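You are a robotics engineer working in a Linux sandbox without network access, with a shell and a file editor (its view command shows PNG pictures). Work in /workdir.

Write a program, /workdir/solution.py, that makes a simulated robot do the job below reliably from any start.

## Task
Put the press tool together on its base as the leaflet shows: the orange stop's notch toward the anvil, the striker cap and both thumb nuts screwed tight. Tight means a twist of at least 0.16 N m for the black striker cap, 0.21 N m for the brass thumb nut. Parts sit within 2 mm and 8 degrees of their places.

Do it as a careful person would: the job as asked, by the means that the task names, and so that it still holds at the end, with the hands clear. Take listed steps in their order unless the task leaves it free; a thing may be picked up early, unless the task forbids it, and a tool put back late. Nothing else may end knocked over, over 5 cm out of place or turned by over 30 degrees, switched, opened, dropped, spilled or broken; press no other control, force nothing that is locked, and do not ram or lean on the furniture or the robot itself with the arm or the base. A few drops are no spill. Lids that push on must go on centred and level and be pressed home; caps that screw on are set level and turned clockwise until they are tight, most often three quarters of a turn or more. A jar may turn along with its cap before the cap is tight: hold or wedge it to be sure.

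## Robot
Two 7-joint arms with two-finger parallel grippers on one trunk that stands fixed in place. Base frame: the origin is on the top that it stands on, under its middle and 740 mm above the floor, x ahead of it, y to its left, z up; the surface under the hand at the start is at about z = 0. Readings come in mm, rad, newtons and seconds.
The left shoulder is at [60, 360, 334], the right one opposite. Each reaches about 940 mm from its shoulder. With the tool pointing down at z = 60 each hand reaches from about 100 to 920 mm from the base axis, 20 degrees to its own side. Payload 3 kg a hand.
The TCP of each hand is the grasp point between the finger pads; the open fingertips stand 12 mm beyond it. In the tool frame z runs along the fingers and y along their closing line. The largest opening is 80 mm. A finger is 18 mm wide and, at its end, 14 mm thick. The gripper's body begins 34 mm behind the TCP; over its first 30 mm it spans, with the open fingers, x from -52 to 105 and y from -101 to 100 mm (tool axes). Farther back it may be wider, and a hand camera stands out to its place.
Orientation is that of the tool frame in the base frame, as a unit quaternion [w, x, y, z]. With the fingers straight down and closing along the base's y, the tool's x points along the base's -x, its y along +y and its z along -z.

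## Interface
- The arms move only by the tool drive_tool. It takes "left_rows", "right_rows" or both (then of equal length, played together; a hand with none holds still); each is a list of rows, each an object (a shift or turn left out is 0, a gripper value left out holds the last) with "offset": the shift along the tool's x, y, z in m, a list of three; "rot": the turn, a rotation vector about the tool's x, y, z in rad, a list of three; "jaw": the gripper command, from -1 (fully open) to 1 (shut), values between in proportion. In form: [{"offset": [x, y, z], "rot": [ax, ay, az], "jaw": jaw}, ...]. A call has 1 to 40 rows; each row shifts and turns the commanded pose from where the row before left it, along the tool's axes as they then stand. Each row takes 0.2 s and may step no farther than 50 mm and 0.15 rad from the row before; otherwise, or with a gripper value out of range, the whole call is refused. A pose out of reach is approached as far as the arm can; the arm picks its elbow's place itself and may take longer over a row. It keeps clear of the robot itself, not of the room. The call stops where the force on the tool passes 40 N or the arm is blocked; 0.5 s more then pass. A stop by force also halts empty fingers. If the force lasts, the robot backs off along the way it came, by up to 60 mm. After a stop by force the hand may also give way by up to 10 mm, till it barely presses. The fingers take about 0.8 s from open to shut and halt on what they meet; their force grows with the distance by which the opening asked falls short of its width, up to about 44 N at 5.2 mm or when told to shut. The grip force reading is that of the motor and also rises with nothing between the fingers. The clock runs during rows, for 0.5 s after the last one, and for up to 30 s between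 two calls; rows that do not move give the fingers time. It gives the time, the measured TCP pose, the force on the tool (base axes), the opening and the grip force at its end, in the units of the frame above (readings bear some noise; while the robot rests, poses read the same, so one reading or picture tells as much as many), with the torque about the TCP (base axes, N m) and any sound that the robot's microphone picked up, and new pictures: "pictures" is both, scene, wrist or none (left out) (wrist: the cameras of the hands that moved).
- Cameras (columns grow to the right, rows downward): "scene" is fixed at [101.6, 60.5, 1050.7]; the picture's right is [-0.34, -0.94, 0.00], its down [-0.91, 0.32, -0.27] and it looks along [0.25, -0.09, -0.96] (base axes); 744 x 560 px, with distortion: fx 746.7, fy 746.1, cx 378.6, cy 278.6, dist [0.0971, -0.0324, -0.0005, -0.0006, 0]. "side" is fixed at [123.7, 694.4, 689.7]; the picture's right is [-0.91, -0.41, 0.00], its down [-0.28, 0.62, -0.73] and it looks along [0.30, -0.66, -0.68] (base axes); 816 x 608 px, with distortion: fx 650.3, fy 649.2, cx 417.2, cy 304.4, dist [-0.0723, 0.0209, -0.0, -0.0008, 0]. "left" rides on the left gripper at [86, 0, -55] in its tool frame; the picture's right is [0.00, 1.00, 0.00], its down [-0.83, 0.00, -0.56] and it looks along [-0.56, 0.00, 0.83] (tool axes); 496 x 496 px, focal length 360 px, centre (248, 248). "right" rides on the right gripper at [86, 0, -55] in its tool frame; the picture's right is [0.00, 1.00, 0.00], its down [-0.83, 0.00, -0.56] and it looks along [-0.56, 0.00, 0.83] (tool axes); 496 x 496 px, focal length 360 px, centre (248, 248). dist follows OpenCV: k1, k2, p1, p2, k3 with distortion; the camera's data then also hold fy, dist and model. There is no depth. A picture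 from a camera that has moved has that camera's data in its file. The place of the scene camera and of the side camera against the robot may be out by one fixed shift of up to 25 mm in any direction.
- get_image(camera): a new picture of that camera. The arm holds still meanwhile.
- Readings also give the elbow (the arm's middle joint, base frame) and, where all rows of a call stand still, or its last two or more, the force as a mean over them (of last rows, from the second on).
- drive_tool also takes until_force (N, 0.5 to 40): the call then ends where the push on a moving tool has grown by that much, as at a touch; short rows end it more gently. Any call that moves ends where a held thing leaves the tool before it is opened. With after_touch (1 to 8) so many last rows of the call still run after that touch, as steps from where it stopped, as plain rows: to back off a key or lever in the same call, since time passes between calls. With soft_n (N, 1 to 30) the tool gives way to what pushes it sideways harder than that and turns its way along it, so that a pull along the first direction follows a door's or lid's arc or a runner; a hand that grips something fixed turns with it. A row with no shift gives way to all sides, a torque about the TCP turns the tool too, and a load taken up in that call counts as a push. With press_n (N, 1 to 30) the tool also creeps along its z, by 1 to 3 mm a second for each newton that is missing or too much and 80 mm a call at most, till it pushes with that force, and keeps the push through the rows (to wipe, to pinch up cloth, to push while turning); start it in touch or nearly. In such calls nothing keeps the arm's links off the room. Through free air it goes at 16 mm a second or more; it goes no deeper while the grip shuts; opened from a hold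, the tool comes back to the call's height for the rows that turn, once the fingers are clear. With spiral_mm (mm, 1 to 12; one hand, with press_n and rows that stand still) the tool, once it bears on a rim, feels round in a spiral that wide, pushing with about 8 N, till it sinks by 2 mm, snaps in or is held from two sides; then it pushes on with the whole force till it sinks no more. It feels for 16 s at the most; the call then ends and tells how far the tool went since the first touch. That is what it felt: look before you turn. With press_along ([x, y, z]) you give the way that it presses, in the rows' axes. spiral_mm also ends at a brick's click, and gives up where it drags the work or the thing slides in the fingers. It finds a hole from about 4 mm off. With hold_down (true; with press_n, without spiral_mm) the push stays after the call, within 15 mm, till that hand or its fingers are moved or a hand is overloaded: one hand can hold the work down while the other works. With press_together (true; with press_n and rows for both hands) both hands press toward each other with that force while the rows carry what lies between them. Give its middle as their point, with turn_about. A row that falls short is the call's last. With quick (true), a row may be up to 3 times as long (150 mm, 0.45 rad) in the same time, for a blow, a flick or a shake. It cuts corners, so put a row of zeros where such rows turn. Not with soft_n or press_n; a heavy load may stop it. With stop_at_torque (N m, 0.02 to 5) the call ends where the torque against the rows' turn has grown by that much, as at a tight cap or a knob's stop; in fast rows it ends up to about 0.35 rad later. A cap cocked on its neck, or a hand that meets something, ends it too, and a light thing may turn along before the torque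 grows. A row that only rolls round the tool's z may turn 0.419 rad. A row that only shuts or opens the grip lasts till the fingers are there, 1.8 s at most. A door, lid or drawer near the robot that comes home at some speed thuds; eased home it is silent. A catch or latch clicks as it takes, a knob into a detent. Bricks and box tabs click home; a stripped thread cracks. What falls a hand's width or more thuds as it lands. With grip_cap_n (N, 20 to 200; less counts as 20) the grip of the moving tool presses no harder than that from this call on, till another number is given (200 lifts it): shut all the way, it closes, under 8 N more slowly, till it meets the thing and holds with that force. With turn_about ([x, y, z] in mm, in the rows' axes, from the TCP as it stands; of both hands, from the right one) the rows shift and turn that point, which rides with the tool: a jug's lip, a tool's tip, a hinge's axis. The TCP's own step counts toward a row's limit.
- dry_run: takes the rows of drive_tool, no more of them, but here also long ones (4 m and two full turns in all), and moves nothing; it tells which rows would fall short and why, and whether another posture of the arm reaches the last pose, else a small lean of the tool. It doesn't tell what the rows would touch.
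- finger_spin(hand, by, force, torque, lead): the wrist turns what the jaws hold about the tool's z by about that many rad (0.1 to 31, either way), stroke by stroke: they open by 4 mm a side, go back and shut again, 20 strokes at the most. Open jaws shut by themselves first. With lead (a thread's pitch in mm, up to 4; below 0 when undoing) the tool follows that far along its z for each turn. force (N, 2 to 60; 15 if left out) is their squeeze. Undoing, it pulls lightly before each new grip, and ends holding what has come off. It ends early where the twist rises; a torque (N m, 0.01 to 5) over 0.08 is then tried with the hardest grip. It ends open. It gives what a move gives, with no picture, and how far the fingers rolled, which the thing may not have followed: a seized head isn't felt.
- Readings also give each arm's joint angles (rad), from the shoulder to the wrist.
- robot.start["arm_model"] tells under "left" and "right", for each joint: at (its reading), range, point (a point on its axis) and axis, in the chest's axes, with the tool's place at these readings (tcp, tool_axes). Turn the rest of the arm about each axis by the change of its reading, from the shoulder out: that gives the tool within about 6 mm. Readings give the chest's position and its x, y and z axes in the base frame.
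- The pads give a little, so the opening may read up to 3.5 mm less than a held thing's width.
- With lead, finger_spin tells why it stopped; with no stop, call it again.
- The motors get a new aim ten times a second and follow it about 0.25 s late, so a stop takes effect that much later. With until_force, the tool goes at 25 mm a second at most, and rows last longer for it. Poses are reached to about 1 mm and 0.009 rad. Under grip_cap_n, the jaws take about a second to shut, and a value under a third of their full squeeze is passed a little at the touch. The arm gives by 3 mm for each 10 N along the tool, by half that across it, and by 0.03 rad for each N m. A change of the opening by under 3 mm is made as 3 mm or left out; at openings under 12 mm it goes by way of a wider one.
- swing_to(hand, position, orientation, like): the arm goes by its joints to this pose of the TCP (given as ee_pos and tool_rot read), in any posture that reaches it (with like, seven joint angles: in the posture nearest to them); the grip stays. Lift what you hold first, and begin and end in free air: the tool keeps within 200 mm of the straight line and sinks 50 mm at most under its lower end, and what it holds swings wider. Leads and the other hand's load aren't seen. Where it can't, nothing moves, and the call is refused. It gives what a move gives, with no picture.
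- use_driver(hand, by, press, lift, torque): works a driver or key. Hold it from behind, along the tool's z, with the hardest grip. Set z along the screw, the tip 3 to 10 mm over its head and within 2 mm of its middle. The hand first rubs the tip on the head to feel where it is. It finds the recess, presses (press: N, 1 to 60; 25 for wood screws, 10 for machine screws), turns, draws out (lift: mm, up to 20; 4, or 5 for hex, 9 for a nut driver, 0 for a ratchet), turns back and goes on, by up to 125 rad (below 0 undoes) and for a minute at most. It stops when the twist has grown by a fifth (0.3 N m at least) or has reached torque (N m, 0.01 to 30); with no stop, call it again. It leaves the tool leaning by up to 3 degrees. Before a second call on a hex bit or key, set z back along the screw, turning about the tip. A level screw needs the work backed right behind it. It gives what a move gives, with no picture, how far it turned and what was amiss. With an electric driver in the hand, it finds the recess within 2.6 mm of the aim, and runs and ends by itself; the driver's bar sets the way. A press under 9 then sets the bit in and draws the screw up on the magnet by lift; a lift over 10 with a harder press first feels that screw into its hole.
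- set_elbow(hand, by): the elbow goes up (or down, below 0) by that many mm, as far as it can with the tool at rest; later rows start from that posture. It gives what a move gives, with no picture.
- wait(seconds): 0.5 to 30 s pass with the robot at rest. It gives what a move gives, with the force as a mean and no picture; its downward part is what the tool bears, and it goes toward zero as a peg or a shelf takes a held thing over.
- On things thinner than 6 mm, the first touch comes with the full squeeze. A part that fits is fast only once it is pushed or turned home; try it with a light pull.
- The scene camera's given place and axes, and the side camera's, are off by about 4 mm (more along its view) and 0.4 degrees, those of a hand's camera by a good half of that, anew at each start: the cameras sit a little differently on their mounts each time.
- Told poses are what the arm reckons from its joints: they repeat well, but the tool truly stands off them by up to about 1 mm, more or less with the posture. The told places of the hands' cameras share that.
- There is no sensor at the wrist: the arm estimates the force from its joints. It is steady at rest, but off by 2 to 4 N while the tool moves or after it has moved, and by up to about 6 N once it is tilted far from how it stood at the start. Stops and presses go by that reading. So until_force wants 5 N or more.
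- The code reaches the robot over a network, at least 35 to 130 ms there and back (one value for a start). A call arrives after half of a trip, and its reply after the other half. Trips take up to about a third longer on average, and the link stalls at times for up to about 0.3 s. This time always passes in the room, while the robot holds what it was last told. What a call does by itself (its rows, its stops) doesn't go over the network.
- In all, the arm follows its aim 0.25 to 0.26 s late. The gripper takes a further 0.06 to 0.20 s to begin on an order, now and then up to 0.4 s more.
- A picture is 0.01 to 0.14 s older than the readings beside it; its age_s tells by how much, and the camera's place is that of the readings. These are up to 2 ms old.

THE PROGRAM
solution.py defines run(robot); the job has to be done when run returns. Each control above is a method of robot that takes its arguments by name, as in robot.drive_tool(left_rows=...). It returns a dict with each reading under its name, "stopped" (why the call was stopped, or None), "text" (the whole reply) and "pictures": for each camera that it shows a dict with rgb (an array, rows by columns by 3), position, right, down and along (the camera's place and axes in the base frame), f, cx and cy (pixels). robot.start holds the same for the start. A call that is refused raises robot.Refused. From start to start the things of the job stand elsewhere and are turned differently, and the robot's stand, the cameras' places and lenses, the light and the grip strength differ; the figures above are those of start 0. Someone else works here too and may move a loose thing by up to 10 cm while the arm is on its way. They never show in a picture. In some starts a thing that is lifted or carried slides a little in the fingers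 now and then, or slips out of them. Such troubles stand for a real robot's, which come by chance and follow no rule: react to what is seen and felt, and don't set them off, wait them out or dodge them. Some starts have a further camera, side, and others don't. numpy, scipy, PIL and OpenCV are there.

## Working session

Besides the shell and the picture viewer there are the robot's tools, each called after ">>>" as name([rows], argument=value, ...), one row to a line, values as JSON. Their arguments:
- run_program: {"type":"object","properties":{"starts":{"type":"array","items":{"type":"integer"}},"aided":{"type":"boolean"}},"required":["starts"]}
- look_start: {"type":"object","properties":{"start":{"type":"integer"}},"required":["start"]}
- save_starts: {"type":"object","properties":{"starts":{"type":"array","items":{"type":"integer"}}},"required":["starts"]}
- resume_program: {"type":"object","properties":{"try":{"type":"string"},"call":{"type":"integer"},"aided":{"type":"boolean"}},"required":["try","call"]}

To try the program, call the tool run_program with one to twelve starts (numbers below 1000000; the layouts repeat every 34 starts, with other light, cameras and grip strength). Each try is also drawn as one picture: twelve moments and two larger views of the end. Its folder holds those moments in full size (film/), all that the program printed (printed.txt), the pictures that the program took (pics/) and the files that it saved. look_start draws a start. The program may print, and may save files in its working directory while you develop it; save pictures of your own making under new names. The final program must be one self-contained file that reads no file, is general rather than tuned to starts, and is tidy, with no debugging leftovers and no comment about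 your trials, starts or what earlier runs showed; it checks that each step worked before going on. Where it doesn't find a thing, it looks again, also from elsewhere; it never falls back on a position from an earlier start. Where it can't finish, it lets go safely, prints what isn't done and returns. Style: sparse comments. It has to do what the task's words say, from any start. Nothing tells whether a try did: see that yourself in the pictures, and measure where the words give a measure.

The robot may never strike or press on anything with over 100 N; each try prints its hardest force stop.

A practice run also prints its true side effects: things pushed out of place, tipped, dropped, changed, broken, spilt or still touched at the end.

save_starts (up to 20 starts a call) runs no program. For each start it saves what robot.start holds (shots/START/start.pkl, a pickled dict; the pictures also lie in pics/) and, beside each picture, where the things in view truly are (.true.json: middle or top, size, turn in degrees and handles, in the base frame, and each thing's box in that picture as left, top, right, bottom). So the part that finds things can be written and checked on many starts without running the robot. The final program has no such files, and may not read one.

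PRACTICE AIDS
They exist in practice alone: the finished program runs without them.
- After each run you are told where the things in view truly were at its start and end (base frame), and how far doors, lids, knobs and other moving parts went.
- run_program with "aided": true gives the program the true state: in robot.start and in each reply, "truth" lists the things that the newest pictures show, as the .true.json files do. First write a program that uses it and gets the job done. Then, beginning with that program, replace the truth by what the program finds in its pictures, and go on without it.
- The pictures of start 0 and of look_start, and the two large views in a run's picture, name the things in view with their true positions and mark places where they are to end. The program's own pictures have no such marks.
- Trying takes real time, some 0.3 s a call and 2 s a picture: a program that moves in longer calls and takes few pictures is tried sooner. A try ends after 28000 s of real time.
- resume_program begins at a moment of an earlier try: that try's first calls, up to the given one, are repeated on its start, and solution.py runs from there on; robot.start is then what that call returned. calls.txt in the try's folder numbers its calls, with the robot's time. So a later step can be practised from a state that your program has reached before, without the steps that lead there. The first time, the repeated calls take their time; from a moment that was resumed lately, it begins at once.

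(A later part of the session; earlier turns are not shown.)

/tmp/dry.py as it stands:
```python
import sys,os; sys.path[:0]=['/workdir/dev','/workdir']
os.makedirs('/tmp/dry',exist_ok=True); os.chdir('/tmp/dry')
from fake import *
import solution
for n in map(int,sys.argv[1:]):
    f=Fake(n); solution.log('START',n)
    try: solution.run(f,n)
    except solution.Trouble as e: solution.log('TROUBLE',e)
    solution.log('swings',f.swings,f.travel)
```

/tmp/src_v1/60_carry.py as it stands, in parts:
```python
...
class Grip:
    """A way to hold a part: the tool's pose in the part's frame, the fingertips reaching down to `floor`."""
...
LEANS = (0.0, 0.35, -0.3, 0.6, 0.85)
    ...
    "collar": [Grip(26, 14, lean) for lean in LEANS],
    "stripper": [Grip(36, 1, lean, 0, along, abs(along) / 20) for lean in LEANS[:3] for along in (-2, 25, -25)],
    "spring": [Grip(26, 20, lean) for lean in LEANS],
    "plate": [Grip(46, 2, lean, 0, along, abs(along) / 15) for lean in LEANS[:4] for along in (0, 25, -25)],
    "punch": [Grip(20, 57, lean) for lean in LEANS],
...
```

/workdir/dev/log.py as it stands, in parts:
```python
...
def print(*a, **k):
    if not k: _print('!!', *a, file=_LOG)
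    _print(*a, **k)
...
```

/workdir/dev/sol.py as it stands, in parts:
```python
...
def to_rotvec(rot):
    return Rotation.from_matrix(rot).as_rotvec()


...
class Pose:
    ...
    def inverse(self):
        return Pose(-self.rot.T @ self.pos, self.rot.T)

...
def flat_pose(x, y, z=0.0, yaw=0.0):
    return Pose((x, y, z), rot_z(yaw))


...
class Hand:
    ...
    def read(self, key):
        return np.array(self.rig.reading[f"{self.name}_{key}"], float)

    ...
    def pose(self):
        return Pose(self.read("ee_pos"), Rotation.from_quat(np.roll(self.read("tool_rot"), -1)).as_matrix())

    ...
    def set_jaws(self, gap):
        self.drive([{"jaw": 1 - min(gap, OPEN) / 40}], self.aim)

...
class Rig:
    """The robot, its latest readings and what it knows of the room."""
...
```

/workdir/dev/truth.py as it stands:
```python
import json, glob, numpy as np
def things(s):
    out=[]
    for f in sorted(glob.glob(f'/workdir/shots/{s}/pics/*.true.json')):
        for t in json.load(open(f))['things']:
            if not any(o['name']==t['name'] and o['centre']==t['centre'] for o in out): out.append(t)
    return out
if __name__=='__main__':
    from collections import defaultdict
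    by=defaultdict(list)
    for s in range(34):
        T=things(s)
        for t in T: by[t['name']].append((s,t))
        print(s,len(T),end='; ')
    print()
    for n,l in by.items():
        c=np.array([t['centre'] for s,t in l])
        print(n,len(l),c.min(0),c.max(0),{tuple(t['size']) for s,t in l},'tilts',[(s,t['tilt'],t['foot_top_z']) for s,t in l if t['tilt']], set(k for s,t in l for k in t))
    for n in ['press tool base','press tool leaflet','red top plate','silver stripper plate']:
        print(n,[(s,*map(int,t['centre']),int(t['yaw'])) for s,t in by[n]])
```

```bash
cd /workdir; cat dev/log.py dev/blind.py dev/feas.py dev/fake.py dev/dry.py dev/build.py
```

```text
# ---- development logging
import pickle as _pk, time as _tm, os as _os, sys as _sys, traceback as _tb
_LOG = open('log.txt', 'w', buffering=1)
np.set_printoptions(precision=1, suppress=True, linewidth=200)
def log(*a): print(*a, file=_LOG)
_KIND={'press tool base':'base','brass anvil':'anvil','steel dowel':'dowel','orange back stop':'stop','black stop collar':'collar','blue die spring':'spring','silver stripper plate':'stripper','red top plate':'plate','steel punch':'punch','black striker cap':'cap','brass thumb nut':'nut','wooden pin block':'block','wooden plate rest':'rack','press tool leaflet':'leaflet'}
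class Spy:
    truth = None
    def __init__(s, robot):
        s._r = robot; s.start = robot.start; s.Refused = robot.Refused; s.n = 0; s.last = robot.start; s.job = None
        _os.makedirs('rec', exist_ok=True)
    def __getattr__(s, name):
        f = getattr(s._r, name)
        def g(**kw):
            s.n += 1
            try: r = f(**kw)
            except s.Refused as e:
                log(f'  #{s.n} REFUSED', name, e, np.array(kw.get('position', 0)), np.round(kw.get('like', 0), 2).tolist()); raise
            if name == 'get_image':
                Spy.truth = r.get('truth')
                c = kw['camera']
                p = dict(r['pictures'][c]); p['rgb'] = cv2.imencode('.png', p['rgb'])[1]
                state = s.job and {'things': [(t.kind, t.pose.pos, t.pose.rot) for t in s.job.room.things], 'loads': {h.name: (h.load.kind, h.load.pose.pos, h.load.pose.rot) for h in s.job.rig.hands if h.load}}
                _pk.dump((c, p, dict({k: v for k, v in s.last.items() if k not in ('pictures', 'text', 'truth', 'arm_model')}, state=state), r.get('truth')), open(f'rec/{s.n:04d}_{c}.pkl', 'wb'))
                log(f'  #{s.n} pic {c}')
            else:
                s.last = r
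                h = kw.get('hand') or ('left' if 'left_rows' in kw else 'right')
                o = {k: (round(v, 2) if isinstance(v, float) else v) for k, v in kw.items() if k not in ('hand', 'left_rows', 'right_rows', 'position', 'orientation', 'like', 'press_along')}
                extra = (r['stopped'] or '').split('): ')[-1][:60]
                heard = [l for l in r.get('text', '').split('\n') if 'sound' in l or 'micro' in l or 'hear' in l]
                log(f"  #{s.n} t{r['time']} {name[:5]} {h[0]}", np.array(r[h + '_ee_pos']), 'F', np.array(r[h + '_ft_force']), 'Tz', r[h + '_torque'][2], 'gap', r[h + '_finger_gap'], r[h + '_grip_force'], o or '', extra or '', heard or '')
            return r
        return g
def _vs_truth(kind, middle):
    T = [t for t in Spy.truth or [] if _KIND.get(t['name']) == kind]
    if not T: return ''
    t = min(T, key=lambda t: np.linalg.norm(middle - t['centre']))
    return f"err {middle - t['centre']} true tilt {t.get('tilt')}"
def _show(x):
    if isinstance(x, Sighting): return f'<{x.kind} {x.middle} tilt {np.degrees(x.pose.tilt):.0f} s{x.score:.2f} sh{x.fit.share:.2f} n{x.fit.count} t{x.tinted:.2f} c{x.crowded:.2f} {_vs_truth(x.kind, x.middle)}>'
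    if isinstance(x, Thing): return f'<{x.kind} {x.pose.pos}>'
    if isinstance(x, Seat): return f'seat:{x.kind}'
    if isinstance(x, Hand): return x.name
    if isinstance(x, Leg): return f'leg({x.hand.name} {x.cost:.1f} gap {x.gap})'
    if isinstance(x, Grip): return f'grip({x.width} {x.cost:.1f} askew {x.askew})'
    if isinstance(x, (list, tuple)): return '[' + ' '.join(filter(None, map(_show, x))) + ']'
    if isinstance(x, (Picture, Pose)): return ''
    return f'{x:.2f}' if isinstance(x, float) else str(x)
_DEPTH = [0]
_SEEN = []
def _wrap(cls, name, before=True, seen=False):
    f = getattr(cls, name)
    def g(self, *a, **k):
        if before: log('>', name, *map(_show, a))
        t = _tm.process_time(); del _SEEN[:]
        r = f(self, *a, **k)
        if not before: log('<', name, '->', _show(r), *(map(_show, _SEEN[-6:]) if seen else ()), '%.1fs' % (_tm.process_time() - t))
        return r
    setattr(cls, name, g)
for _n in ('pick', 'put_down', 'set_aside', 'deliver', 'tighten', 'find_near', 'find_lost', 'relocate_base', 'finish'): _wrap(Job, _n)
for _n in ('find_base', 'find_part', 'find_load', 'height_over_seat'): _wrap(Job, _n, False, True)
for _n in ('direct_pick', 'insert', 'bears'): _wrap(Job, _n, False)
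_si = Sighting.__init__
def _si2(self, *a, **k): _si(self, *a, **k); _SEEN.append(self)
Sighting.__init__ = _si2
_inv = inventory
def inventory(room, pictures, wanted):
    old = list(room.things); w = dict(wanted); t = _tm.process_time(); _inv(room, pictures, wanted); del _SEEN[:]
    log('< inventory', w if len(w) < 8 else '', 'missing', dict(+wanted), room.right_wall, room.back_wall, '%.1fs' % (_tm.process_time() - t))
    for t in room.things:
        if t not in old: log('    ', _show(t))
_clutter = clutter
def clutter(room, pictures):
    r = _clutter(room, pictures); log('< clutter', [(t.pose.pos[:2].round().tolist(), t.shape.solids[0].half[:2].round().tolist()) for t in r]); return r
_gone = Job.gone
def _gone2(self, pictures):
    r = _gone(self, pictures)
    if r: log('< GONE', _show(r))
    return r
Job.gone = _gone2
_ji = Job.__init__
def _ji2(self, rig): _ji(self, rig); rig.robot.job = self
Job.__init__ = _ji2
_print = print
def print(*a, **k):
    if not k: _print('!!', *a, file=_LOG)
    _print(*a, **k)
_run = run
def run(robot):
    try: _run(Spy(robot))
    except Exception:
        log('!! CRASH', _tb.format_exc()); raise
    log('cpu', _tm.process_time())
_route = Planner.route
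def _route2(self, start, goal, balls, rng):
    t = _tm.process_time(); r = _route(self, start, goal, balls, rng)
    if r is None:
        q = np.array([start, goal]); pl, ro = self.arm.frames(q)
        log('< NO ROUTE', start.round(2).tolist(), goal.round(2).tolist(), pl[:, 6].round().tolist(), 'arm', self.arm_gap(q), 'hand', self.hand_gap(pl[:, 6], ro[:, 6], balls), '%.1fs' % (_tm.process_time() - t))
    return r
Planner.route = _route2
# planning only: true things, no pictures
import sys,os,time; sys.path[:0]=['/workdir/dev','/workdir']
from fake import *
os.makedirs("/tmp/dry/x",exist_ok=True); os.chdir("/tmp/dry/x")
import fake, solution as S, io, contextlib
def blind(n,hook=None):
    d=f'/tmp/dry/b{n}'; os.makedirs(d,exist_ok=True); S._LOG=open(d+'/log.txt','w',buffering=1)
    Fake.get_image=lambda s,camera:{'pictures':{camera:None}}
    f=Fake(n,hook)
    class P:
        tool=None
        def without(s,*a): return s
    def pic(h,data=None): p=P(); p.tool=h.pose; return p
    S.Hand.picture=pic
    def stock(job):
        job.room.right_wall=f.wall+0.; job.room.back_wall=690. if n in(4,13,27,28) else 740.
        job.room.things=[S.Thing(t.kind,S.Pose(t.pose.pos,t.pose.rot),2.5) for t in f.W]
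        for l in job.room.of('leaflet'): l.doubt=12.; job.room.things.append(S.leaflet_stand(l))
        for h in job.rig.hands: h.shift(max(370-h.pose.pos[2],0)*UP)
    S.Job.take_stock=stock; S.Job.find_base=lambda *a:True; S.Job.find_part=lambda *a,**k:True; S.Job.find_load=lambda *a:True
    S.Job.gone=lambda *a:[]; S.Job.height_over_seat=lambda j,p,s,e:e; S.Job.refit_near=lambda *a:None
    def hopeless(j,*a): raise S.Hopeless('search')
    S.Job.find_near=S.Job.find_lost=hopeless
    t=time.time(); out=io.StringIO()
    with contextlib.redirect_stdout(out): S.run(f)
    L=open(d+'/log.txt').read()
    import re
    costs=[sum(map(float,re.findall(r'leg\(\w+ ([\d.]+)',l)))+float(re.search(r'grip\(\d+ ([\d.]+)',l)[1]) for l in L.split('\n') if l.startswith('> pick')]
    print(n,'%.0fs'%(time.time()-t),'swings',f.swings,'rests',L.count('> put_down'),'picks',L.count('> pick'),'worst %.1f'%max(costs),'refused',L.count('REFUSED'),out.getvalue().replace('\n',' | ')[-300:],flush=True)
if __name__=='__main__':
    os.makedirs('/tmp/dry/x',exist_ok=True); os.chdir('/tmp/dry/x')
    for n in sys.argv[1:]: blind(int(n))
import sys; sys.path.insert(0,'/workdir/dev')
from fake import *
def setup(n,kind):
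    Fake.get_image=lambda s,camera:{'pictures':{camera:None}}
    f=Fake(n); job=Job(Rig(f)); room=job.room; room.right_wall=f.wall+0.; room.back_wall=690. if n in(4,13,27,28) else 740.
    room.things=[Thing(t.kind,t.pose,2.5) for t in f.W]
    for l in room.of('leaflet'): l.doubt=12.; room.things.append(leaflet_stand(l))
    for s in job.seats:
        if s.kind==kind: break
        t=job.loose(s.kind)[0]; t.pose=job.base.pose@s.pose; t.doubt=1; s.part=t
    return job,s
def table(n,kind,grips):
    job,seat=setup(n,kind); part=job.loose(kind)[0]; out=[]
    for name,g in grips.items():
        for h in job.rig.hands:
            leg=plan_pick(job.rig,h,part,g)
            if leg:
                pl=plan_place(job.rig,h,Load(kind,g.tool.inverse(),g),job.base,seat,[part])
                out.append((leg.cost,f"{name}{h.name[0]}:{leg.cost:.1f}/{pl.cost if pl else -1:.1f}"))
    print(n,kind,part.pose.pos.round(),' '.join(o[1] for o in sorted(out)[:9]),flush=True)
# stand-in for the robot: kinematics, flat-shaded pictures, grasping; no contact physics
from tw import *
COL={'base':(185,185,172),'anvil':(190,150,50),'nut':(190,150,50),'dowel':(190,190,178),'stop':(230,110,25),'collar':(30,32,30),'cap':(34,34,36),'spring':(35,55,95),'stripper':(205,205,190),'plate':(170,25,20),'punch':(190,190,178),'block':(160,120,78),'rack':(150,112,75),'leaflet':(210,208,195)}
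def rawtruth(n):
    T=things(n)
    for run in glob.glob(f'/workdir/runs/01[1-3]_start{n+34}'):
        for f in glob.glob(run+'/rec/*.pkl'):
            for t in pickle.load(open(f,'rb'))[3] or []:
                if not any(o['name']==t['name'] and np.linalg.norm(np.subtract(o['centre'],t['centre']))<5 for o in T): T.append(t)
    if n in LEAF and not any('press tool leaflet'==t['name'] for t in T): T.append({'name':'press tool leaflet','centre':[*LEAF[n],133],'yaw':-90})
    return T
def world(n):
    R=[t for t in rawtruth(n) if t['name'] in KIND]; W=true_things(R)
    for t,r in zip(W,R):
        if t.kind=='plate' and r.get('tilt'):
            rest=[o for o in W if o.kind in('rack','stop')]; best=None
            ring=np.concatenate([SHAPES['plate'].solids[0].outline(4.0)[0]*k for k in(1,.6,.2)])
            for a in np.arange(0,6.28,.05):
                rot=from_rotvec(np.radians(r['tilt'])*vec(np.cos(a),np.sin(a),0))@rot_z(np.radians(r['yaw'])); P=Pose(r['centre']-rot@(10*UP),rot); pts=P(ring)
                e=abs(pts[:,2].min())+abs(min([o.shape.distance(o.pose.inverse()(pts)).min() for o in rest]+[9]))
                if best is None or e<best[0]: best=e,P
            t.pose=best[1]
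    if not any(t.kind=='block' for t in W):
        a,b=[t for t in W if t.kind=='dowel']; W.append(Thing('block',flat_pose(*a.pose((46,0,0))[:2],0,a.pose.yaw)))
    return W
class Fake:
    class Refused(Exception): pass
    def __init__(s,n,hook=None):
        s.start=dict(start(n)); s.r={k:v for k,v in s.start.items() if k!='pictures'}; s.wall=WALL[n]; s.W=world(n); s.hook=hook
        s.arms={h:Arm(s.start['arm_model'][h],s.start['chest position']) for h in('left','right')}
        s.q={h:np.array(s.start[h+'_joint angles'])*s.arms[h].signs for h in s.arms}; s.swings=0; s.held={}; s.turned={}; s.worst=99
        s.base=[t for t in s.W if t.kind=='base'][0]
        s.start['pictures']={h:s.get_image(h)['pictures'][h] for h in s.arms}
    def tool(s,h): return s.arms[h].tool(s.q[h])
    def reply(s,stopped=None):
        for h,a in s.arms.items():
            P=s.tool(h); s.r[h+'_ee_pos']=P.pos; s.r[h+'_tool_rot']=np.roll(Rotation.from_matrix(P.rot).as_quat(),1); s.r[h+'_joint angles']=s.q[h]*a.signs
            if h in s.held: s.held[h][0].pose=P@s.held[h][1]
        if s.hook: s.hook(s)
        return dict(s.r,stopped=stopped)
    def swing_to(s,hand,position,orientation,like):
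        s.q[hand]=np.array(like)*s.arms[hand].signs; s.swings+=1; return s.reply()
    def floor(s,t):
        l=s.base.pose.inverse()(t.pose.pos)
        for seat in leaflet_seats():
            if seat.kind==t.kind and np.linalg.norm((l-seat.pose.pos)[:2])<3:
                return seat.pose.pos[2]+(max(seat.drops[0]-s.turned.get(t,0)*THREAD_LEAD,0) if seat.torque else 0),seat
        return 0,None
    def jaw(s,h,gap):
        P=s.tool(h)
        if gap<5 and h not in s.held:
            for t in sorted(s.W,key=lambda t:t.kind!='cap'):
                if t.kind in GRIPS:
                    pts=P(np.array([(x,y,z) for y in np.arange(-40,40,.25) for x,z in((0,0),(0,5),(0,10),(-6,8),(6,8))]))
                    ins=(t.shape.distance(t.pose.inverse()(pts))<0).reshape(-1,5).any(1)
                    if ins.any() and abs(np.flatnonzero(ins).mean()-160)<16: s.held[h]=t,P.inverse()@t.pose; s.r[h+'_finger_gap']=ins.sum()/4-1.2; return
        elif gap>5 and h in s.held:
            t=s.held.pop(h)[0]; t.pose=flat_pose(*t.pose.pos[:2],s.floor(t)[0],t.pose.yaw)
        if h not in s.held: s.r[h+'_finger_gap']=gap
    def drive_tool(s,left_rows=None,right_rows=None,**kw):
        h='left' if left_rows else 'right'; a=s.arms[h]; P=s.tool(h); s.r[h+'_torque']=[0,0,0]
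        for row in left_rows or right_rows:
            turn=np.array(row.get('rot',(0,0,0)),float)
            if np.linalg.norm(turn)>(.15 if np.abs(turn[:2]).max()>1e-9 else .419) or np.linalg.norm(row.get('offset',0))>.05: raise s.Refused('row too long')
            Q=P@Pose(np.array(row.get('offset',(0,0,0)))*1000,from_rotvec(turn)); stop=None
            if h in s.held:
                t,rel=s.held[h]; z,seat=s.floor(t); low=(Q@rel).pos[2]-z
                if seat and seat.torque and turn[2]>.01 and low<12:
                    if z<=seat.pose.pos[2]:
                        s.r[h+'_torque']=[0,0,.45]
                        if 'stop_at_torque' in kw: return s.reply('torque')
                    s.turned[t]=s.turned.get(t,0)+turn[2]
                elif low<0 and 'until_force' in kw: Q=Q.moved(-low*UP); stop='force'
            P=Q; s.q[h]=a.follow(s.q[h][None],P)[0][0]; s.reply()
            if 'jaw' in row: s.jaw(h,40*(1-row['jaw']))
            if stop: return s.reply(stop)
        return s.reply()
    def get_image(s,camera):
        C=s.tool(camera)@CAMERA_MOUNT; im=np.full((992,992,3),(190,180,165),np.uint8); inv=C.inverse()
        def px(p):
            l=inv(p); return np.int32(np.clip(l[:,:2]/np.maximum(l[:,2:],5)*720+495.5,-9000,9000)*16),l[:,2].min()>5
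        for x in range(-110,740,50):
            for y in range(s.wall,1000,50):
                u,ok=px(np.array([(x,y,0),(x+50,y,0),(x+50,y+50,0),(x,y+50,0)],float))
                if ok: cv2.fillConvexPoly(im,u,(125,140,118),8,4)
        for t,so in sorted([(t,so) for t in s.W for so in t.shape.solids],key=lambda a:(a[0].pose((0,0,a[1].z1 if a[1].z1<100 else 60 if a[1].z1<110 else 121))[2]+a[0].shape.height*.01)):
            ring=so.outline(2.0)[0]; top,ok=px(t.pose(ring+so.z1*UP)); z0=so.z0
            if t.kind=='base' and z0==24: z0=max([24]+[o.pose.pos[2]+o.shape.height for o in s.W if o.kind=='collar' and np.linalg.norm((o.pose.pos-t.pose(so.centre))[:2])<3 and o.pose.pos[2]<30])
            cut=max(z0,(24 if s.floor(t)[1] else 20 if t.kind=='dowel' and abs(t.pose.pos[2]-6)<1 else 0)-t.pose.pos[2]) if t.kind in('anvil','dowel') else z0
            bot,ok2=px(t.pose(ring+cut*UP))
            if ok and ok2:
                c=np.array(COL[t.kind],float); k=.8 if so.z1<100 else .72
                cv2.fillConvexPoly(im,cv2.convexHull(np.r_[top,bot]),tuple(c*k),8,4); cv2.fillConvexPoly(im,top,tuple(c*(1 if so.z1<100 else 1.15)),8,4)
                for pts,_ in t.shape.marks:
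                    if abs(pts[0,2]-so.z1)<.1: cv2.fillPoly(im,[px(t.pose(pts))[0]],tuple(c*.7),8,4)
        rgb=cv2.resize(im,(496,496),interpolation=cv2.INTER_AREA)
        truth=[{'name':[k for k,v in KIND.items() if v==t.kind][0],'centre':t.middle,'tilt':round(np.degrees(t.pose.tilt))} for t in s.W]
        return {'pictures':{camera:dict(rgb=rgb,f=360.,cx=248.,cy=248.,position=C.pos,right=C.rot[:,0],down=C.rot[:,1],along=C.rot[:,2])},'truth':truth}
    def wait(s,**kw): return s.reply()
import sys,os,time; sys.path[:0]=['/workdir/dev','/workdir']
n=int(sys.argv[1]); d=f'/tmp/dry/{n}'; os.system(f'rm -rf {d}'); os.makedirs(d); os.chdir(d)
from fake import *
cv2.setNumThreads(1)
import solution
solution.Hand.calibrate=lambda *a:None
hook=None
if len(sys.argv)>2: import hooks; hook=getattr(hooks,sys.argv[2])()
f=Fake(n,hook); t=time.time()
import io,contextlib
out=io.StringIO()
with contextlib.redirect_stdout(out): solution.run(f)
L=open('log.txt').read()
print(n,'%.0fs'%(time.time()-t),'swings',f.swings,'rests',L.count('> put_down'),'picks',L.count('> pick'),out.getvalue().replace('\n',' | ')[-400:])
import glob,sys
def text(skip=()): return ''.join(open(f).read() for f in sorted(glob.glob('/workdir/src/*.py')) if not any(k in f for k in skip))
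if __name__=='__main__':
    t=text()
    open('/workdir/dev/sol.py','w').write(t)
    if len(sys.argv)>1:
        for f in sys.argv[1:]:
            if f!='final': t+='\n'+open(f).read()
        open('/workdir/solution.py','w').write(t)
```

```bash
cd /workdir; python3 - <<'E'
import re
p='src/60_carry.py'; s=open(p).read()
s=s.replace('''    "stripper": [Grip(36, 1, lean, 0, along, abs(along) / 20) for lean in LEANS[:3] for along in (-2, 25, -25)],''','''    "stripper": [Grip(36, 1, lean, 0, along, abs(along) / 20) for lean in LEANS for along in (-2, 25, -25, 46, -46, 66, -66)],''')
s=s.replace('''    "plate": [Grip(46, 2, lean, 0, along, abs(along) / 15) for lean in LEANS[:4] for along in (0, 25, -25)],''','''    "plate": [Grip(46, 2, lean, 0, along, abs(along) / 15) for lean in LEANS for along in (0, 25, -25, 46, -46)]
    + [Grip(27.6, 15, lean, k * np.pi / 6, cost=4.0) for lean in LEANS for k in range(6)],''')
open(p,'w').write(s)
E
python3 dev/build.py dev/log.py; export OMP_NUM_THREADS=1; (timeout 570 python3 dev/blind.py 4 7 10 13 5 2 > /tmp/a.txt 2>&1 &  timeout 570 python3 dev/blind.py 14 16 21 23 32 31 15 > /tmp/b.txt 2>&1; wait); cat /tmp/a.txt /tmp/b.txt
```

```text
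4 44s swings 65 rests 1 picks 11 worst 8.3 refused 0 Giving up: search | Not done: punch, cap, nut, nut | 
7 56s swings 68 rests 0 picks 15 worst 10.8 refused 0 the left arm finds no clear way; trying again | the left arm finds no clear way; trying again | The press tool is together. | 
10 45s swings 61 rests 0 picks 14 worst 8.6 refused 0 The press tool is together. | 
13 54s swings 61 rests 1 picks 14 worst 9.0 refused 0 Giving up: search | Not done: nut | 
Traceback (most recent call last):
  File "/workdir/dev/blind.py", line 32, in <module>
    for n in sys.argv[1:]: blind(int(n))
                           ~~~~~^^^^^^^^
  File "/workdir/dev/blind.py", line 28, in blind
    costs=[sum(map(float,re.findall(r'leg\(\w+ ([\d.]+)',l)))+float(re.search(r'grip\(\d+ ([\d.]+)',l)[1]) for l in L.split('\n') if l.startswith('> pick')]
                                                                    ~~~~~~~~~~~~~~~~~~~~~~~~~~~~~~~~~~^^^
TypeError: 'NoneType' object is not subscriptable
14 33s swings 69 rests 0 picks 14 worst 9.7 refused 0 The press tool is together. | 
Traceback (most recent call last):
  File "/workdir/dev/blind.py", line 32, in <module>
    for n in sys.argv[1:]: blind(int(n))
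                           ~~~~~^^^^^^^^
  File "/workdir/dev/blind.py", line 28, in blind
    costs=[sum(map(float,re.findall(r'leg\(\w+ ([\d.]+)',l)))+float(re.search(r'grip\(\d+ ([\d.]+)',l)[1]) for l in L.split('\n') if l.startswith('> pick')]
                                                                    ~~~~~~~~~~~~~~~~~~~~~~~~~~~~~~~~~~^^^
TypeError: 'NoneType' object is not subscriptable
```

```bash
cd /workdir; sed -i 's/grip\\(\\d+ (/grip\\([\\d.]+ (/' dev/blind.py; grep -n "grip" dev/blind.py; export OMP_NUM_THREADS=1; (timeout 570 python3 dev/blind.py 5 2 21 23 > /tmp/a.txt 2>&1 &  timeout 570 python3 dev/blind.py 16 32 31 15 > /tmp/b.txt 2>&1; wait); cat /tmp/a.txt /tmp/b.txt; for n in 4 13 2 21 23; do echo == $n; grep -v "^  #" /tmp/dry/b$n/log.txt | tail -7 | cut -c1-200; done
```

```text
28:    costs=[sum(map(float,re.findall(r'leg\(\w+ ([\d.]+)',l)))+float(re.search(r'grip\([\d.]+ ([\d.]+)',l)[1]) for l in L.split('\n') if l.startswith('> pick')]
5 27s swings 68 rests 1 picks 15 worst 7.1 refused 0 The press tool is together. | 
2 26s swings 69 rests 1 picks 14 worst 6.4 refused 0 Giving up: search | Not done: nut | 
21 31s swings 59 rests 0 picks 13 worst 6.3 refused 0 Giving up: search | Not done: nut | 
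23 27s swings 62 rests 1 picks 14 worst 6.3 refused 0 Giving up: search | Not done: nut | 
16 29s swings 70 rests 0 picks 14 worst 5.6 refused 0 The press tool is together. | 
32 12s swings 22 rests 4 picks 8 worst 5.4 refused 0 the stop is not in the fingers; trying again | Giving up: search | Not done: stop, collar, collar, stripper, spring, spring, plate, punch, cap, nut, nut | 
31 52s swings 11 rests 4 picks 4 worst 9.0 refused 0 ft arm finds no clear way; trying again | the left arm finds no clear way; trying again | the left arm finds no clear way; trying again | Giving up: the anvil could not be put in its place | Not done: anvil, dowel, dowel, stop, collar, collar, stripper, spring, spring, plate, punch, cap, nut, nut | 
15 40s swings 47 rests 1 picks 13 worst 9.6 refused 0 p; trying again | no hand can turn the cap; trying again | no hand can turn the cap; trying again | no hand can turn the cap; trying again | no hand can turn the cap; trying again | no hand can turn the cap; trying again | Giving up: the cap could not be put in its place | Not done: cap, nut, nut | 
== 4
< direct_pick -> [leg(right 0.8 gap 54) grip(32 0.0 askew 0.0) leg(right 0.9 gap 40)] 0.7s
< direct_pick -> None 3.2s
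> set_aside <punch [ 141.  -281.     0.5]>
!! Giving up: search
> finish
!! Not done: punch, cap, nut, nut
cpu 44.402384002
== 13
< bears -> True 0.0s
< direct_pick -> None 3.2s
> set_aside <nut [ 83. -53.   0.]>
!! Giving up: search
> finish
!! Not done: nut
cpu 196.656079815
== 2
< bears -> True 0.0s
< direct_pick -> None 1.9s
> set_aside <nut [ 133. -456.    0.]>
!! Giving up: search
> finish
!! Not done: nut
cpu 52.388021457
== 21
< bears -> True 0.0s
< direct_pick -> None 1.4s
> set_aside <nut [ 143. -448.    0.]>
!! Giving up: search
> finish
!! Not done: nut
cpu 83.44322024
== 23
< bears -> True 0.0s
< direct_pick -> None 1.8s
> set_aside <nut [ 179. -333.    0.]>
!! Giving up: search
> finish
!! Not done: nut
cpu 110.32892427
```

```bash
cd /workdir; cat dev/top.py dev/tw.py; python3 dev/top.py 2 4 13 21 23 22 15 31 32
```

```text
import sys; sys.path.insert(0,'/workdir/dev')
from fake import *
def top(W,n,wall,k=.62):
    im=np.full((int(800*k),int(1100*k),3),(120,150,130),np.uint8)
    y0=520 if wall>-600 else 480
    px=lambda p:np.int32(np.c_[(y0-p[:,1])*k,(720-p[:,0])*k]*16)
    for t in [arm_mount((60,360),0),arm_mount((60,-360),0),MAST[0]]+sorted(W,key=lambda t:t.pose.pos[2]):
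        for so in t.shape.solids:
            c=COL.get(t.kind,(230,230,230))[::-1]; u=px(t.pose(so.outline(3.)[0]+so.z1*UP)); cv2.fillConvexPoly(im,u,c,cv2.LINE_AA,4); cv2.polylines(im,[u],True,(0,0,0),1,cv2.LINE_AA,4)
    cv2.line(im,*px(np.array([[0,wall],[720,wall]]))//16,(0,0,255)); cv2.putText(im,str(n),(5,20),0,.7,(0,0,255),2)
    return im
if __name__=='__main__':
    ns=list(map(int,sys.argv[1:])); ims=[]
    for n in ns:
        W=world(n); ims.append(top(W,n,WALL[n])); print(n,[k for k in GRIPS if sum(t.kind==k for t in W)<(2 if k in('nut','dowel','collar','spring') else 1)],[(t.kind,t.pose.pos.round().tolist(),round(np.degrees(t.pose.tilt))) for t in W if t.kind in('stripper','plate')])
    tile(ims,3)
# true worlds for offline checks
import sys; sys.path.insert(0,'/workdir/dev')
from sol import *
from truth import things
import pickle
np.set_printoptions(precision=2,suppress=True,linewidth=200)
KIND={'press tool base':'base','brass anvil':'anvil','steel dowel':'dowel','orange back stop':'stop','black stop collar':'collar','blue die spring':'spring','silver stripper plate':'stripper','red top plate':'plate','steel punch':'punch','black striker cap':'cap','brass thumb nut':'nut','wooden pin block':'block','wooden plate rest':'rack','press tool leaflet':'leaflet'}
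def true_things(T):
    out=[]
    for t in T:
        k=KIND.get(t['name'])
        if not k: continue
        x,y,z=t['centre'];a=np.radians(t['yaw'])
        if k=='leaflet': P=flat_pose(x,y,0,a)@Pose((0,-96.5,0),rot_x(LEAFLET_LEAN))
        else: P=flat_pose(x,y,z-t['size'][2]/2,a)
        out.append(Thing(k,P,10 if k=='leaflet' else 1))
    return out
def start(s): return pickle.load(open(f'/workdir/shots/{s}/start.pkl','rb'))
WALL={0:-540,1:-540,2:-1040,3:-540,4:-590,5:-540,6:-640,7:-540,8:-540,9:-540,10:-540,11:-1040,12:-640,13:-640,14:-940,15:-1040,16:-740,17:-640,18:-540,19:-740,20:-540,21:-740,22:-540,23:-540,24:-640,25:-740,26:-540,27:-590,28:-540,29:-740,30:-840,31:-640,32:-640,33:-640}
LEAF={2:(610,-380),3:(610,20),8:(610,0),11:(630,-410),14:(610,-350),15:(640,-460),18:(620,0),26:(610,20),32:(610,0)}
def true_room(s):
    r=Room(); r.right_wall=WALL[s]+5; r.back_wall=690 if s in(4,13,27,28) else 740
    T=things(s)
    if s in LEAF: T.append({'name':'press tool leaflet','centre':[*LEAF[s],133],'yaw':-90})
    r.things=true_things(T); return r
import glob, os
class FakeRobot:
    class Refused(Exception): pass
    def __init__(s,start): s.start=start
_S0=None
def rec(path):
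    global _S0
    _S0=_S0 or start(0)
    c,p,reading,truth=pickle.load(open(path,'rb')); p['rgb']=cv2.imdecode(p['rgb'],1)
    reading=dict(reading,arm_model=_S0['arm_model'])
    return c,p,reading,truth
def draw(pic,things,others=(),scale=1,col=(0,255,255),im=None):
    if im is None: im=cv2.resize(np.ascontiguousarray(pic.rgb[:,:,::-1]),None,fx=scale,fy=scale,interpolation=cv2.INTER_CUBIC)
    for t in things:
        blockers=pic.blockers; pic.blockers=[b for b in blockers if b is not t]
        _,px,n=pic.edges_of(t.shape,t.pose,[o for o in others if o is not t]); pic.blockers=blockers
        for u in (px+.5)*scale-.5: im[int(round(u[1])),int(round(u[0]))]=col
    return im
def pictures(run,only=None):
    """a rig and the recorded hand pictures of a run, calibrated"""
    if not run.startswith('/'): run='/workdir/runs/'+run
    out=[]; rig=None
    for f in sorted(glob.glob(run+'/rec/*.pkl')):
        if rig and only is not None and int(os.path.basename(f)[:4]) not in only: continue
        c,p,reading,truth=rec(f)
        if c not in('left','right'): continue
        if rig is None:
            rig=Rig(FakeRobot(dict(reading,left_finger_gap=80,right_finger_gap=80)))
            for h in rig.hands:
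                h.calibrate(dict(p,rgb=cv2.imread(f'{run}/pics/000_{h.name}.png')[:,:,::-1]))
            if only is not None and int(os.path.basename(f)[:4]) not in only: continue
        rig.reading=reading; h=rig.hands[c=='right']
        pic=h.picture(p); pic.rgb=p['rgb']; pic.truth=true_things(truth or []); pic.raw=truth; pic.name=run[-10:]+'/'+os.path.basename(f)[:-4]; pic.gap=h.gap; pic.grip=reading[c+'_grip_force']; pic.hand=h
        out.append(pic)
    return rig,out
def all_truth(pics):
    out=[]
    for p in pics:
        for t in p.raw or []:
            if not any(o['name']==t['name'] and np.linalg.norm(np.subtract(o['centre'],t['centre']))<3 for o in out): out.append(t)
    return out
def tile(ims,cols,path='/workdir/view/a.png'):
    h=max(i.shape[0] for i in ims); w=max(i.shape[1] for i in ims)
    ims=[cv2.copyMakeBorder(i if i.ndim==3 else np.dstack([i]*3),0,h-i.shape[0],0,w-i.shape[1],0) for i in ims]
    while len(ims)%cols: ims.append(ims[0]*0)
    cv2.imwrite(path,np.vstack([np.hstack(ims[i:i+cols]) for i in range(0,len(ims),cols)]))
import json
def fit_dims(make,D,obs,iters=4,fixed=(),reach=3):
    """obs: list of [picture,pose,free,others]; returns dims"""
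    from scipy.spatial import cKDTree
    D=dict(D); keys=[k for k in D if k not in fixed]
    for it in range(iters):
        sh=make(**D); H=np.eye(len(keys))*1.0; g=np.zeros(len(keys)); shares=[]
        alt=[make(**dict(D,**{k:D[k]+.3})) for k in keys]
        for a in alt: a.step=.3
        for o in obs:
            pic,P0,free,others=o[:4]
            f=Fit(sh,P0,[pic],free,others,reaches=(6,4,3,2.5)); shares.append(f.share); o[4:]=[f]
            pts,px,n=pic.edges_of(sh,f.pose,others)
            if len(pts)<15: continue
            off,w=pic.find_edges(px,n,reach); w=w/(1+(off/(1.5 if it<2 else .7))**2)**2
            slope=np.stack([((pic.project(pts+.1*e)-px)*n).sum(1)*10 for e in np.eye(3)],1)
            Jp=np.c_[slope,np.cross(pts-f.pose(sh.height/2*UP),slope)]@free
            Jd=[]
            for a in alt:
                _,px2,n2=pic.edges_of(a,f.pose)
                d,i=cKDTree(np.c_[px2,8*np.abs(n2)]).query(np.c_[px,8*np.abs(n)])
                v=((px2[i]-px)*n2[i]).sum(1)*np.sign((n*n2[i]).sum(1))/.3
                Jd.append(np.where((d<6)&(np.abs(v)<8),v,0))
            Jd=np.array(Jd).T
            A=Jp.T@(Jp*w[:,None])+np.eye(Jp.shape[1])*4; B=Jp.T@(Jd*w[:,None])
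            st=np.linalg.pinv(free)@np.r_[f.pose(sh.height/2*UP)-P0(sh.height/2*UP),to_rotvec(f.pose.rot@P0.rot.T)]
            H+=Jd.T@(Jd*w[:,None])-B.T@np.linalg.solve(A,B); g+=Jd.T@(w*off)-B.T@np.linalg.solve(A,Jp.T@(w*off)-4*st)
        d=np.linalg.solve(H+3*np.eye(len(keys)),g)
        for k,v in zip(keys,d): D[k]+=float(np.clip(v,-1.5,1.5))
        print('share',np.percentile(shares,[0,25,50,100]))
    print({k:round(v,2) for k,v in D.items()})
    return D
2 [] [('stripper', [237.0, -140.0, 14.0], 0), ('plate', [411.0, -269.0, 8.0], 6)]
4 [] [('stripper', [221.0, 298.0, 14.0], 0), ('plate', [133.0, 148.0, 0.0], 0)]
13 [] [('stripper', [236.0, 290.0, 14.0], 0), ('plate', [127.0, 93.0, 0.0], 0)]
21 [] [('stripper', [278.0, 180.0, 14.0], 0), ('plate', [378.0, 124.0, 14.0], 0)]
23 [] [('stripper', [294.0, 297.0, 14.0], 0), ('plate', [142.0, 172.0, 0.0], 0)]
22 [] [('stripper', [298.0, 300.0, 14.0], 0), ('plate', [417.0, 364.0, 8.0], 19)]
15 [] [('stripper', [190.0, -212.0, 14.0], 0), ('plate', [281.0, -122.0, 13.0], 10)]
31 [] [('stripper', [206.0, 227.0, 14.0], 0), ('plate', [389.0, 277.0, 0.0], 0)]
32 [] [('stripper', [237.0, 208.0, 14.0], 0), ('plate', [371.0, 178.0, 14.0], 0)]
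```

View /workdir/view/a.png

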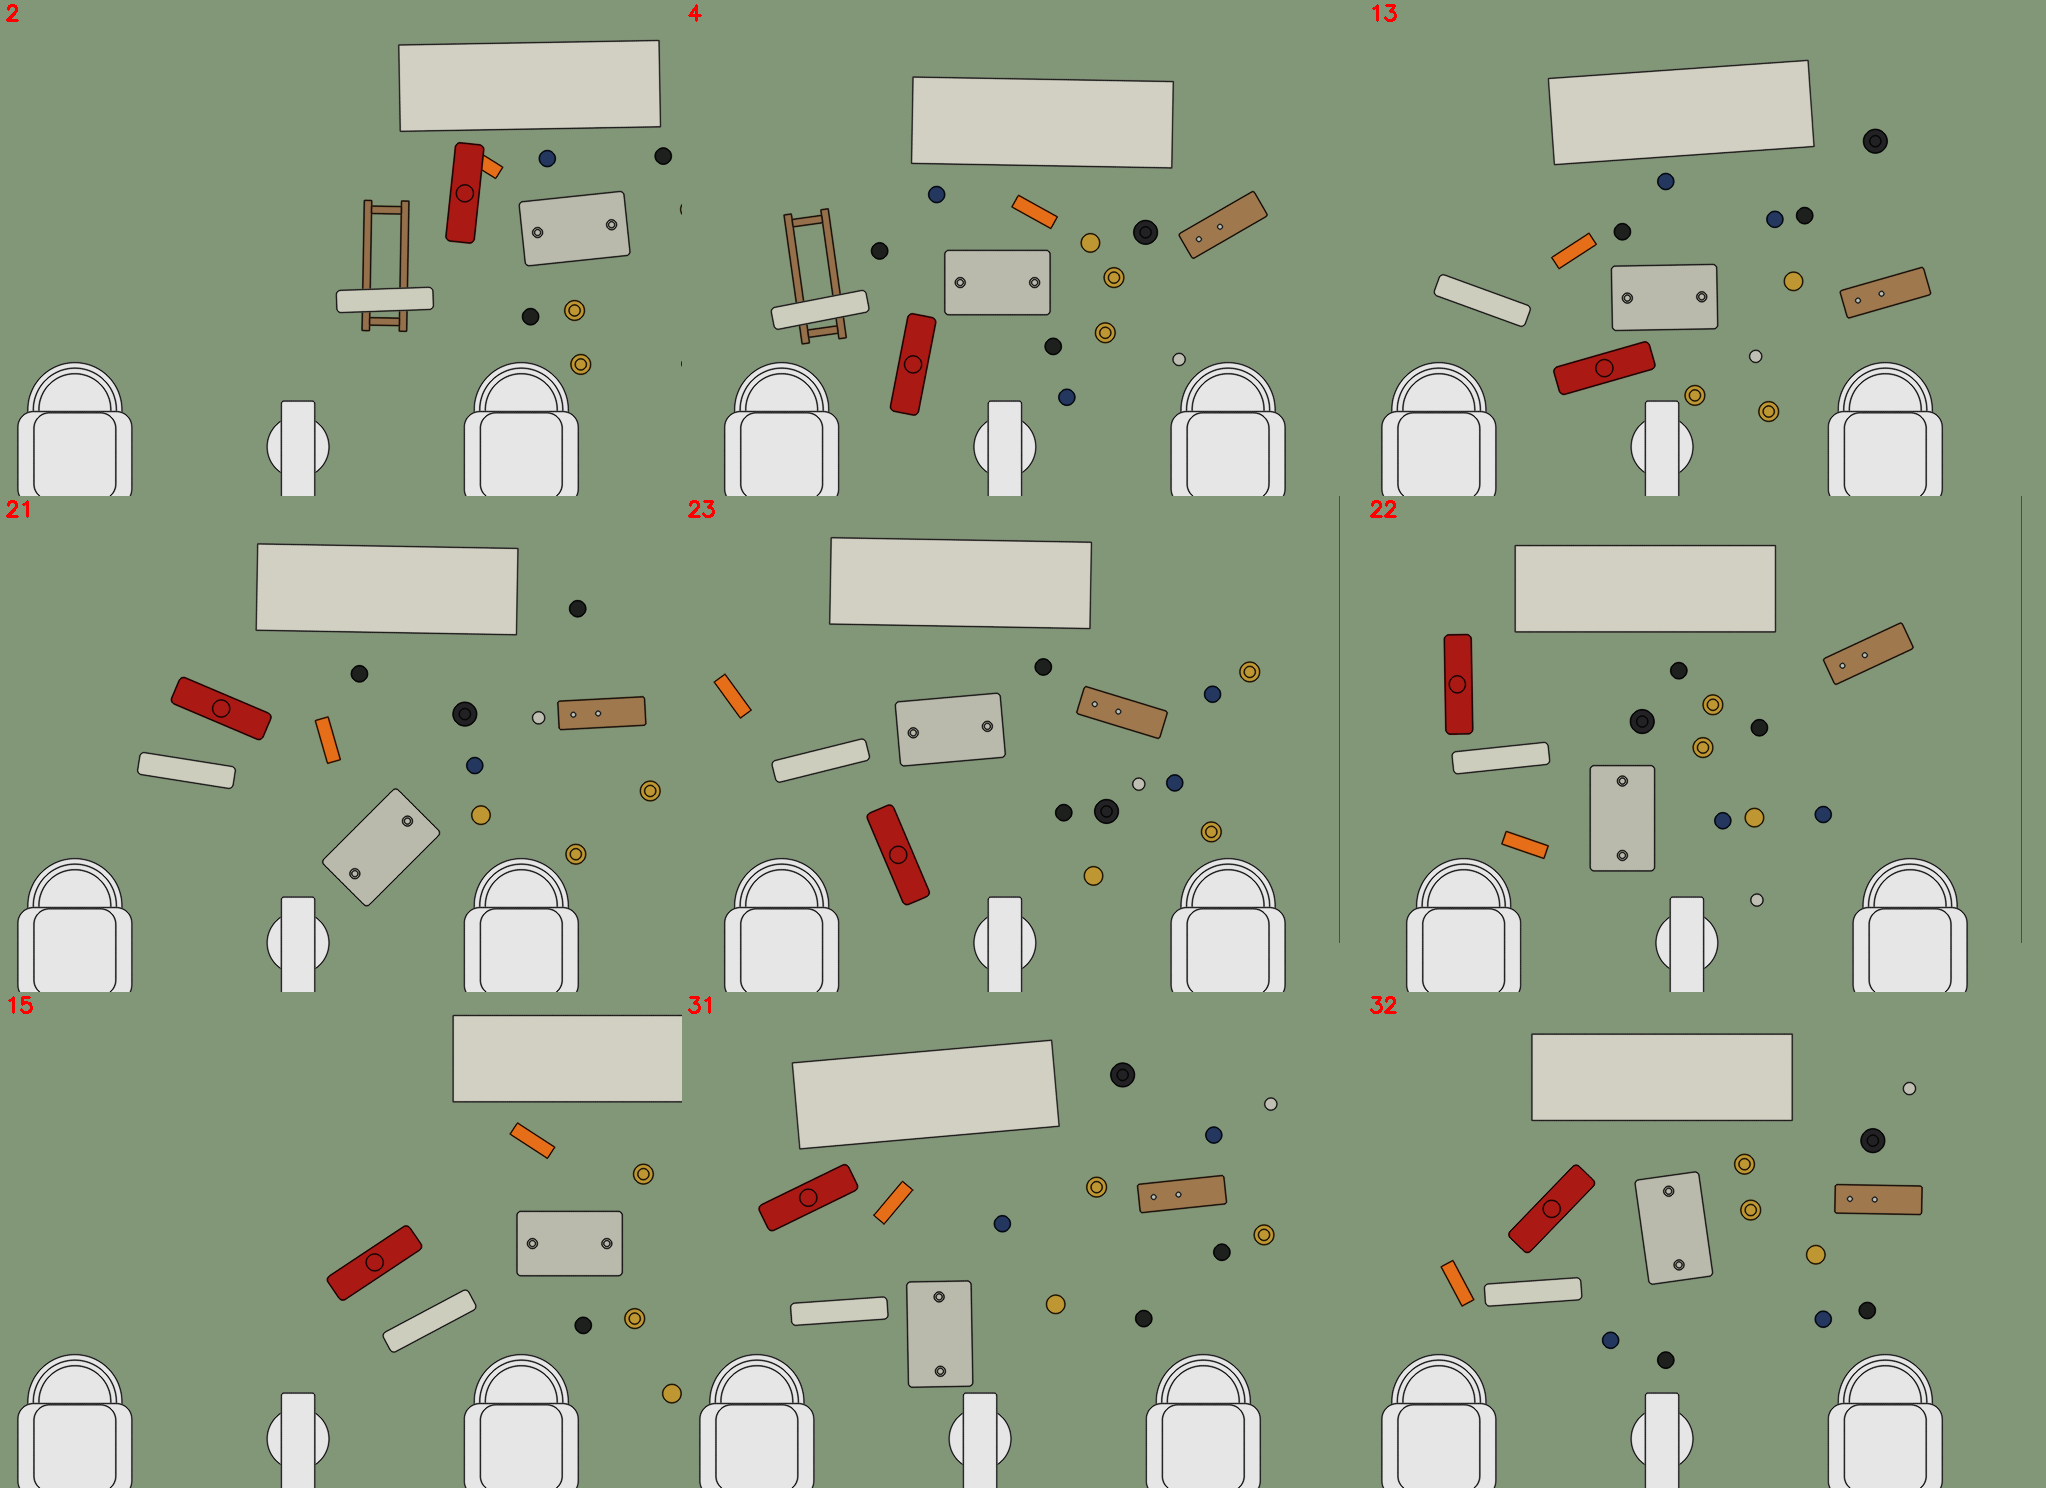

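```bash
cd /workdir; ls runs | tr '\n' ' '; wc -l dev/exp*.py; cat dev/exp1.py | head -60; grep -h -o "REFUSED.*" runs/*/log.txt | cut -c1-260 | sed 's/\[.*//' | sort | uniq -c | sort -rn | head -20
```

```text
003_start4 004_start4 005_start4 006_start5 007_start0 007_start4 008_start2 009_start0 009_start3 009_start9 010_start9 011_start34 011_start35 011_start36 011_start37 011_start38 011_start39 011_start40 011_start41 011_start42 011_start43 011_start44 011_start45 012_start0 012_start1 012_start3 012_start4 012_start8 012_start9  108 dev/exp1.py
  25 dev/exp2.py
  35 dev/exp3.py
   8 dev/exp4.py
 176 total


def exp_plan(rig, part, base, seat):
    best = None
    for grip in sorted(GRIPS[part.kind], key=lambda g: g.cost):
        if seat.torque and grip.cost: continue
        for hand in rig.hands:
            if best and grip.cost + 1.5 > best[0]: continue
            place = plan_place(rig, hand, part, grip, base, seat)
            pick = place and plan_pick(rig, hand, part, grip)
            if pick and (best is None or grip.cost + pick.cost + place.cost < best[0]):
                best = (grip.cost + pick.cost + place.cost, hand, grip, pick, place)
    return best

def nearest_truth(robot, kind, pos):
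    import tw
    T = [t for t in tw.true_things(robot.truth) if t.kind == kind]
    return min(T, key=lambda t: np.linalg.norm(t.pose.pos - pos)) if T else None

def run(robot, n=None):
    import sys; sys.path.insert(0, '/workdir/dev')
    import tw, os, re
    fake = n is not None
    if not fake:
        n = int(re.findall(r'start(\d+)', os.getcwd())[-1]) if re.findall(r'start(\d+)', os.getcwd()) else [s for s in range(34) if np.allclose(tw.start(s)['left_ee_pos'], robot.start['left_ee_pos'], atol=.3)][0]
        robot = Spy(robot)
    robot.truth = []
    rig = Rig(robot)
    tr = tw.true_room(n % 34)
    rig.room.right_wall, rig.room.back_wall = tr.right_wall, tr.back_wall
    rig.room.things = [Thing(t.kind, Pose(t.pose.pos, t.pose.rot), t.doubt) for t in tr.things]
    base = rig.room.of('base')[0]
    placed = []
    for h in rig.hands: h.picture(robot.start['pictures'][h.name]); log(h.name, h.mount.pos, h.mount_share)
    for step in leaflet_steps():
        for seat in step:
            loose = [t for t in rig.room.of(seat.kind) if t not in placed]
            t0 = _tm.time()
            part = loose[0]
            plan = exp_plan(rig, part, base, seat)
            if plan is None:
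                log('NO PLAN', seat.kind); part.pose = base.pose @ seat.pose; placed.append(part); continue
            cost, hand, grip, pick, place = plan
            log('==', seat.kind, hand.name, 'cost %.1f %.1f %.1f' % (grip.cost, pick.cost, place.cost), 'slide', (place.poses[-1].pos - (place.part @ grip.tool).pos)[2], 'time %.1f' % (_tm.time() - t0))
            if not fake and n == 0 and seat.kind in (): continue
            hand.set_jaws(pick.gap)
            rig.go(hand, pick.q, [place.q])
            log('swing miss', hand.pose.apart(pick.poses[0]), hand.q - pick.q)
            shift = np.zeros(3)
            if not fake:
                pic = hand.picture()
                t = nearest_truth(robot, part.kind, part.pose.pos)
                if np.linalg.norm(t.pose.pos - part.pose.pos) > 3:
                    robot.wait(seconds=1); pic = hand.picture(); t = nearest_truth(robot, part.kind, part.pose.pos)
                shift = t.pose.pos - part.pose.pos
                log('moved', shift)
                fit = Fit(part.shape, pick.part.moved(shift), [pic], on_table(part.shape, 5), reaches=(5, 3, 2.5))
                log('fit', fit.pose.pos - t.pose.pos, fit.share, fit.count)
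            poses = [p.moved(shift) for p in pick.poses]
            hand.move(*poses[:-1])
    176 REFUSED swing_to it found no way there; nothing moved 
      8 REFUSED swing_to it found no way there; nothing moved
```

```bash
cd /workdir; cat > dev/exp5.py <<'E'


def run(robot):
    rig = Rig(robot); hand = rig.hands[1]; out = open('out.txt', 'w', buffering=1)
    hand.set_jaws(42)
    sh = hand.arm.shoulder * (1, 1, 0)
    def ask(tool):
        ch = hand.pose.inverse() @ tool
        try: r = robot.dry_run(right_rows=[{'offset': (ch.pos / 1000).tolist(), 'rot': to_rotvec(ch.rot).tolist()}])
        except robot.Refused as e: return 'REF ' + str(e)
        return r['text'].replace('\n', ' | ')
    for lean, yaw in ((0, 0), (0, np.pi), (0.35, np.pi), (0.6, np.pi), (0.85, np.pi), (-0.3, 0), (-0.5, 0)):
        for R in (105, 120, 135, 150, 180):
            phi = -0.92
            tool = flat_pose(*sh[:2], 0, phi) @ flat_pose(R, 0, 0, yaw + np.pi) @ Grip(32, 6, lean).tool
            print(lean, round(yaw, 1), R, 'cam radial %.0f' % np.linalg.norm((tool((86, 0, -55)) - sh)[:2]), 'z', tool.rot[:, 2].round(2), ask(tool)[:700], file=out)
E
python3 dev/build.py dev/exp5.py
```

```text
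(no output)
```

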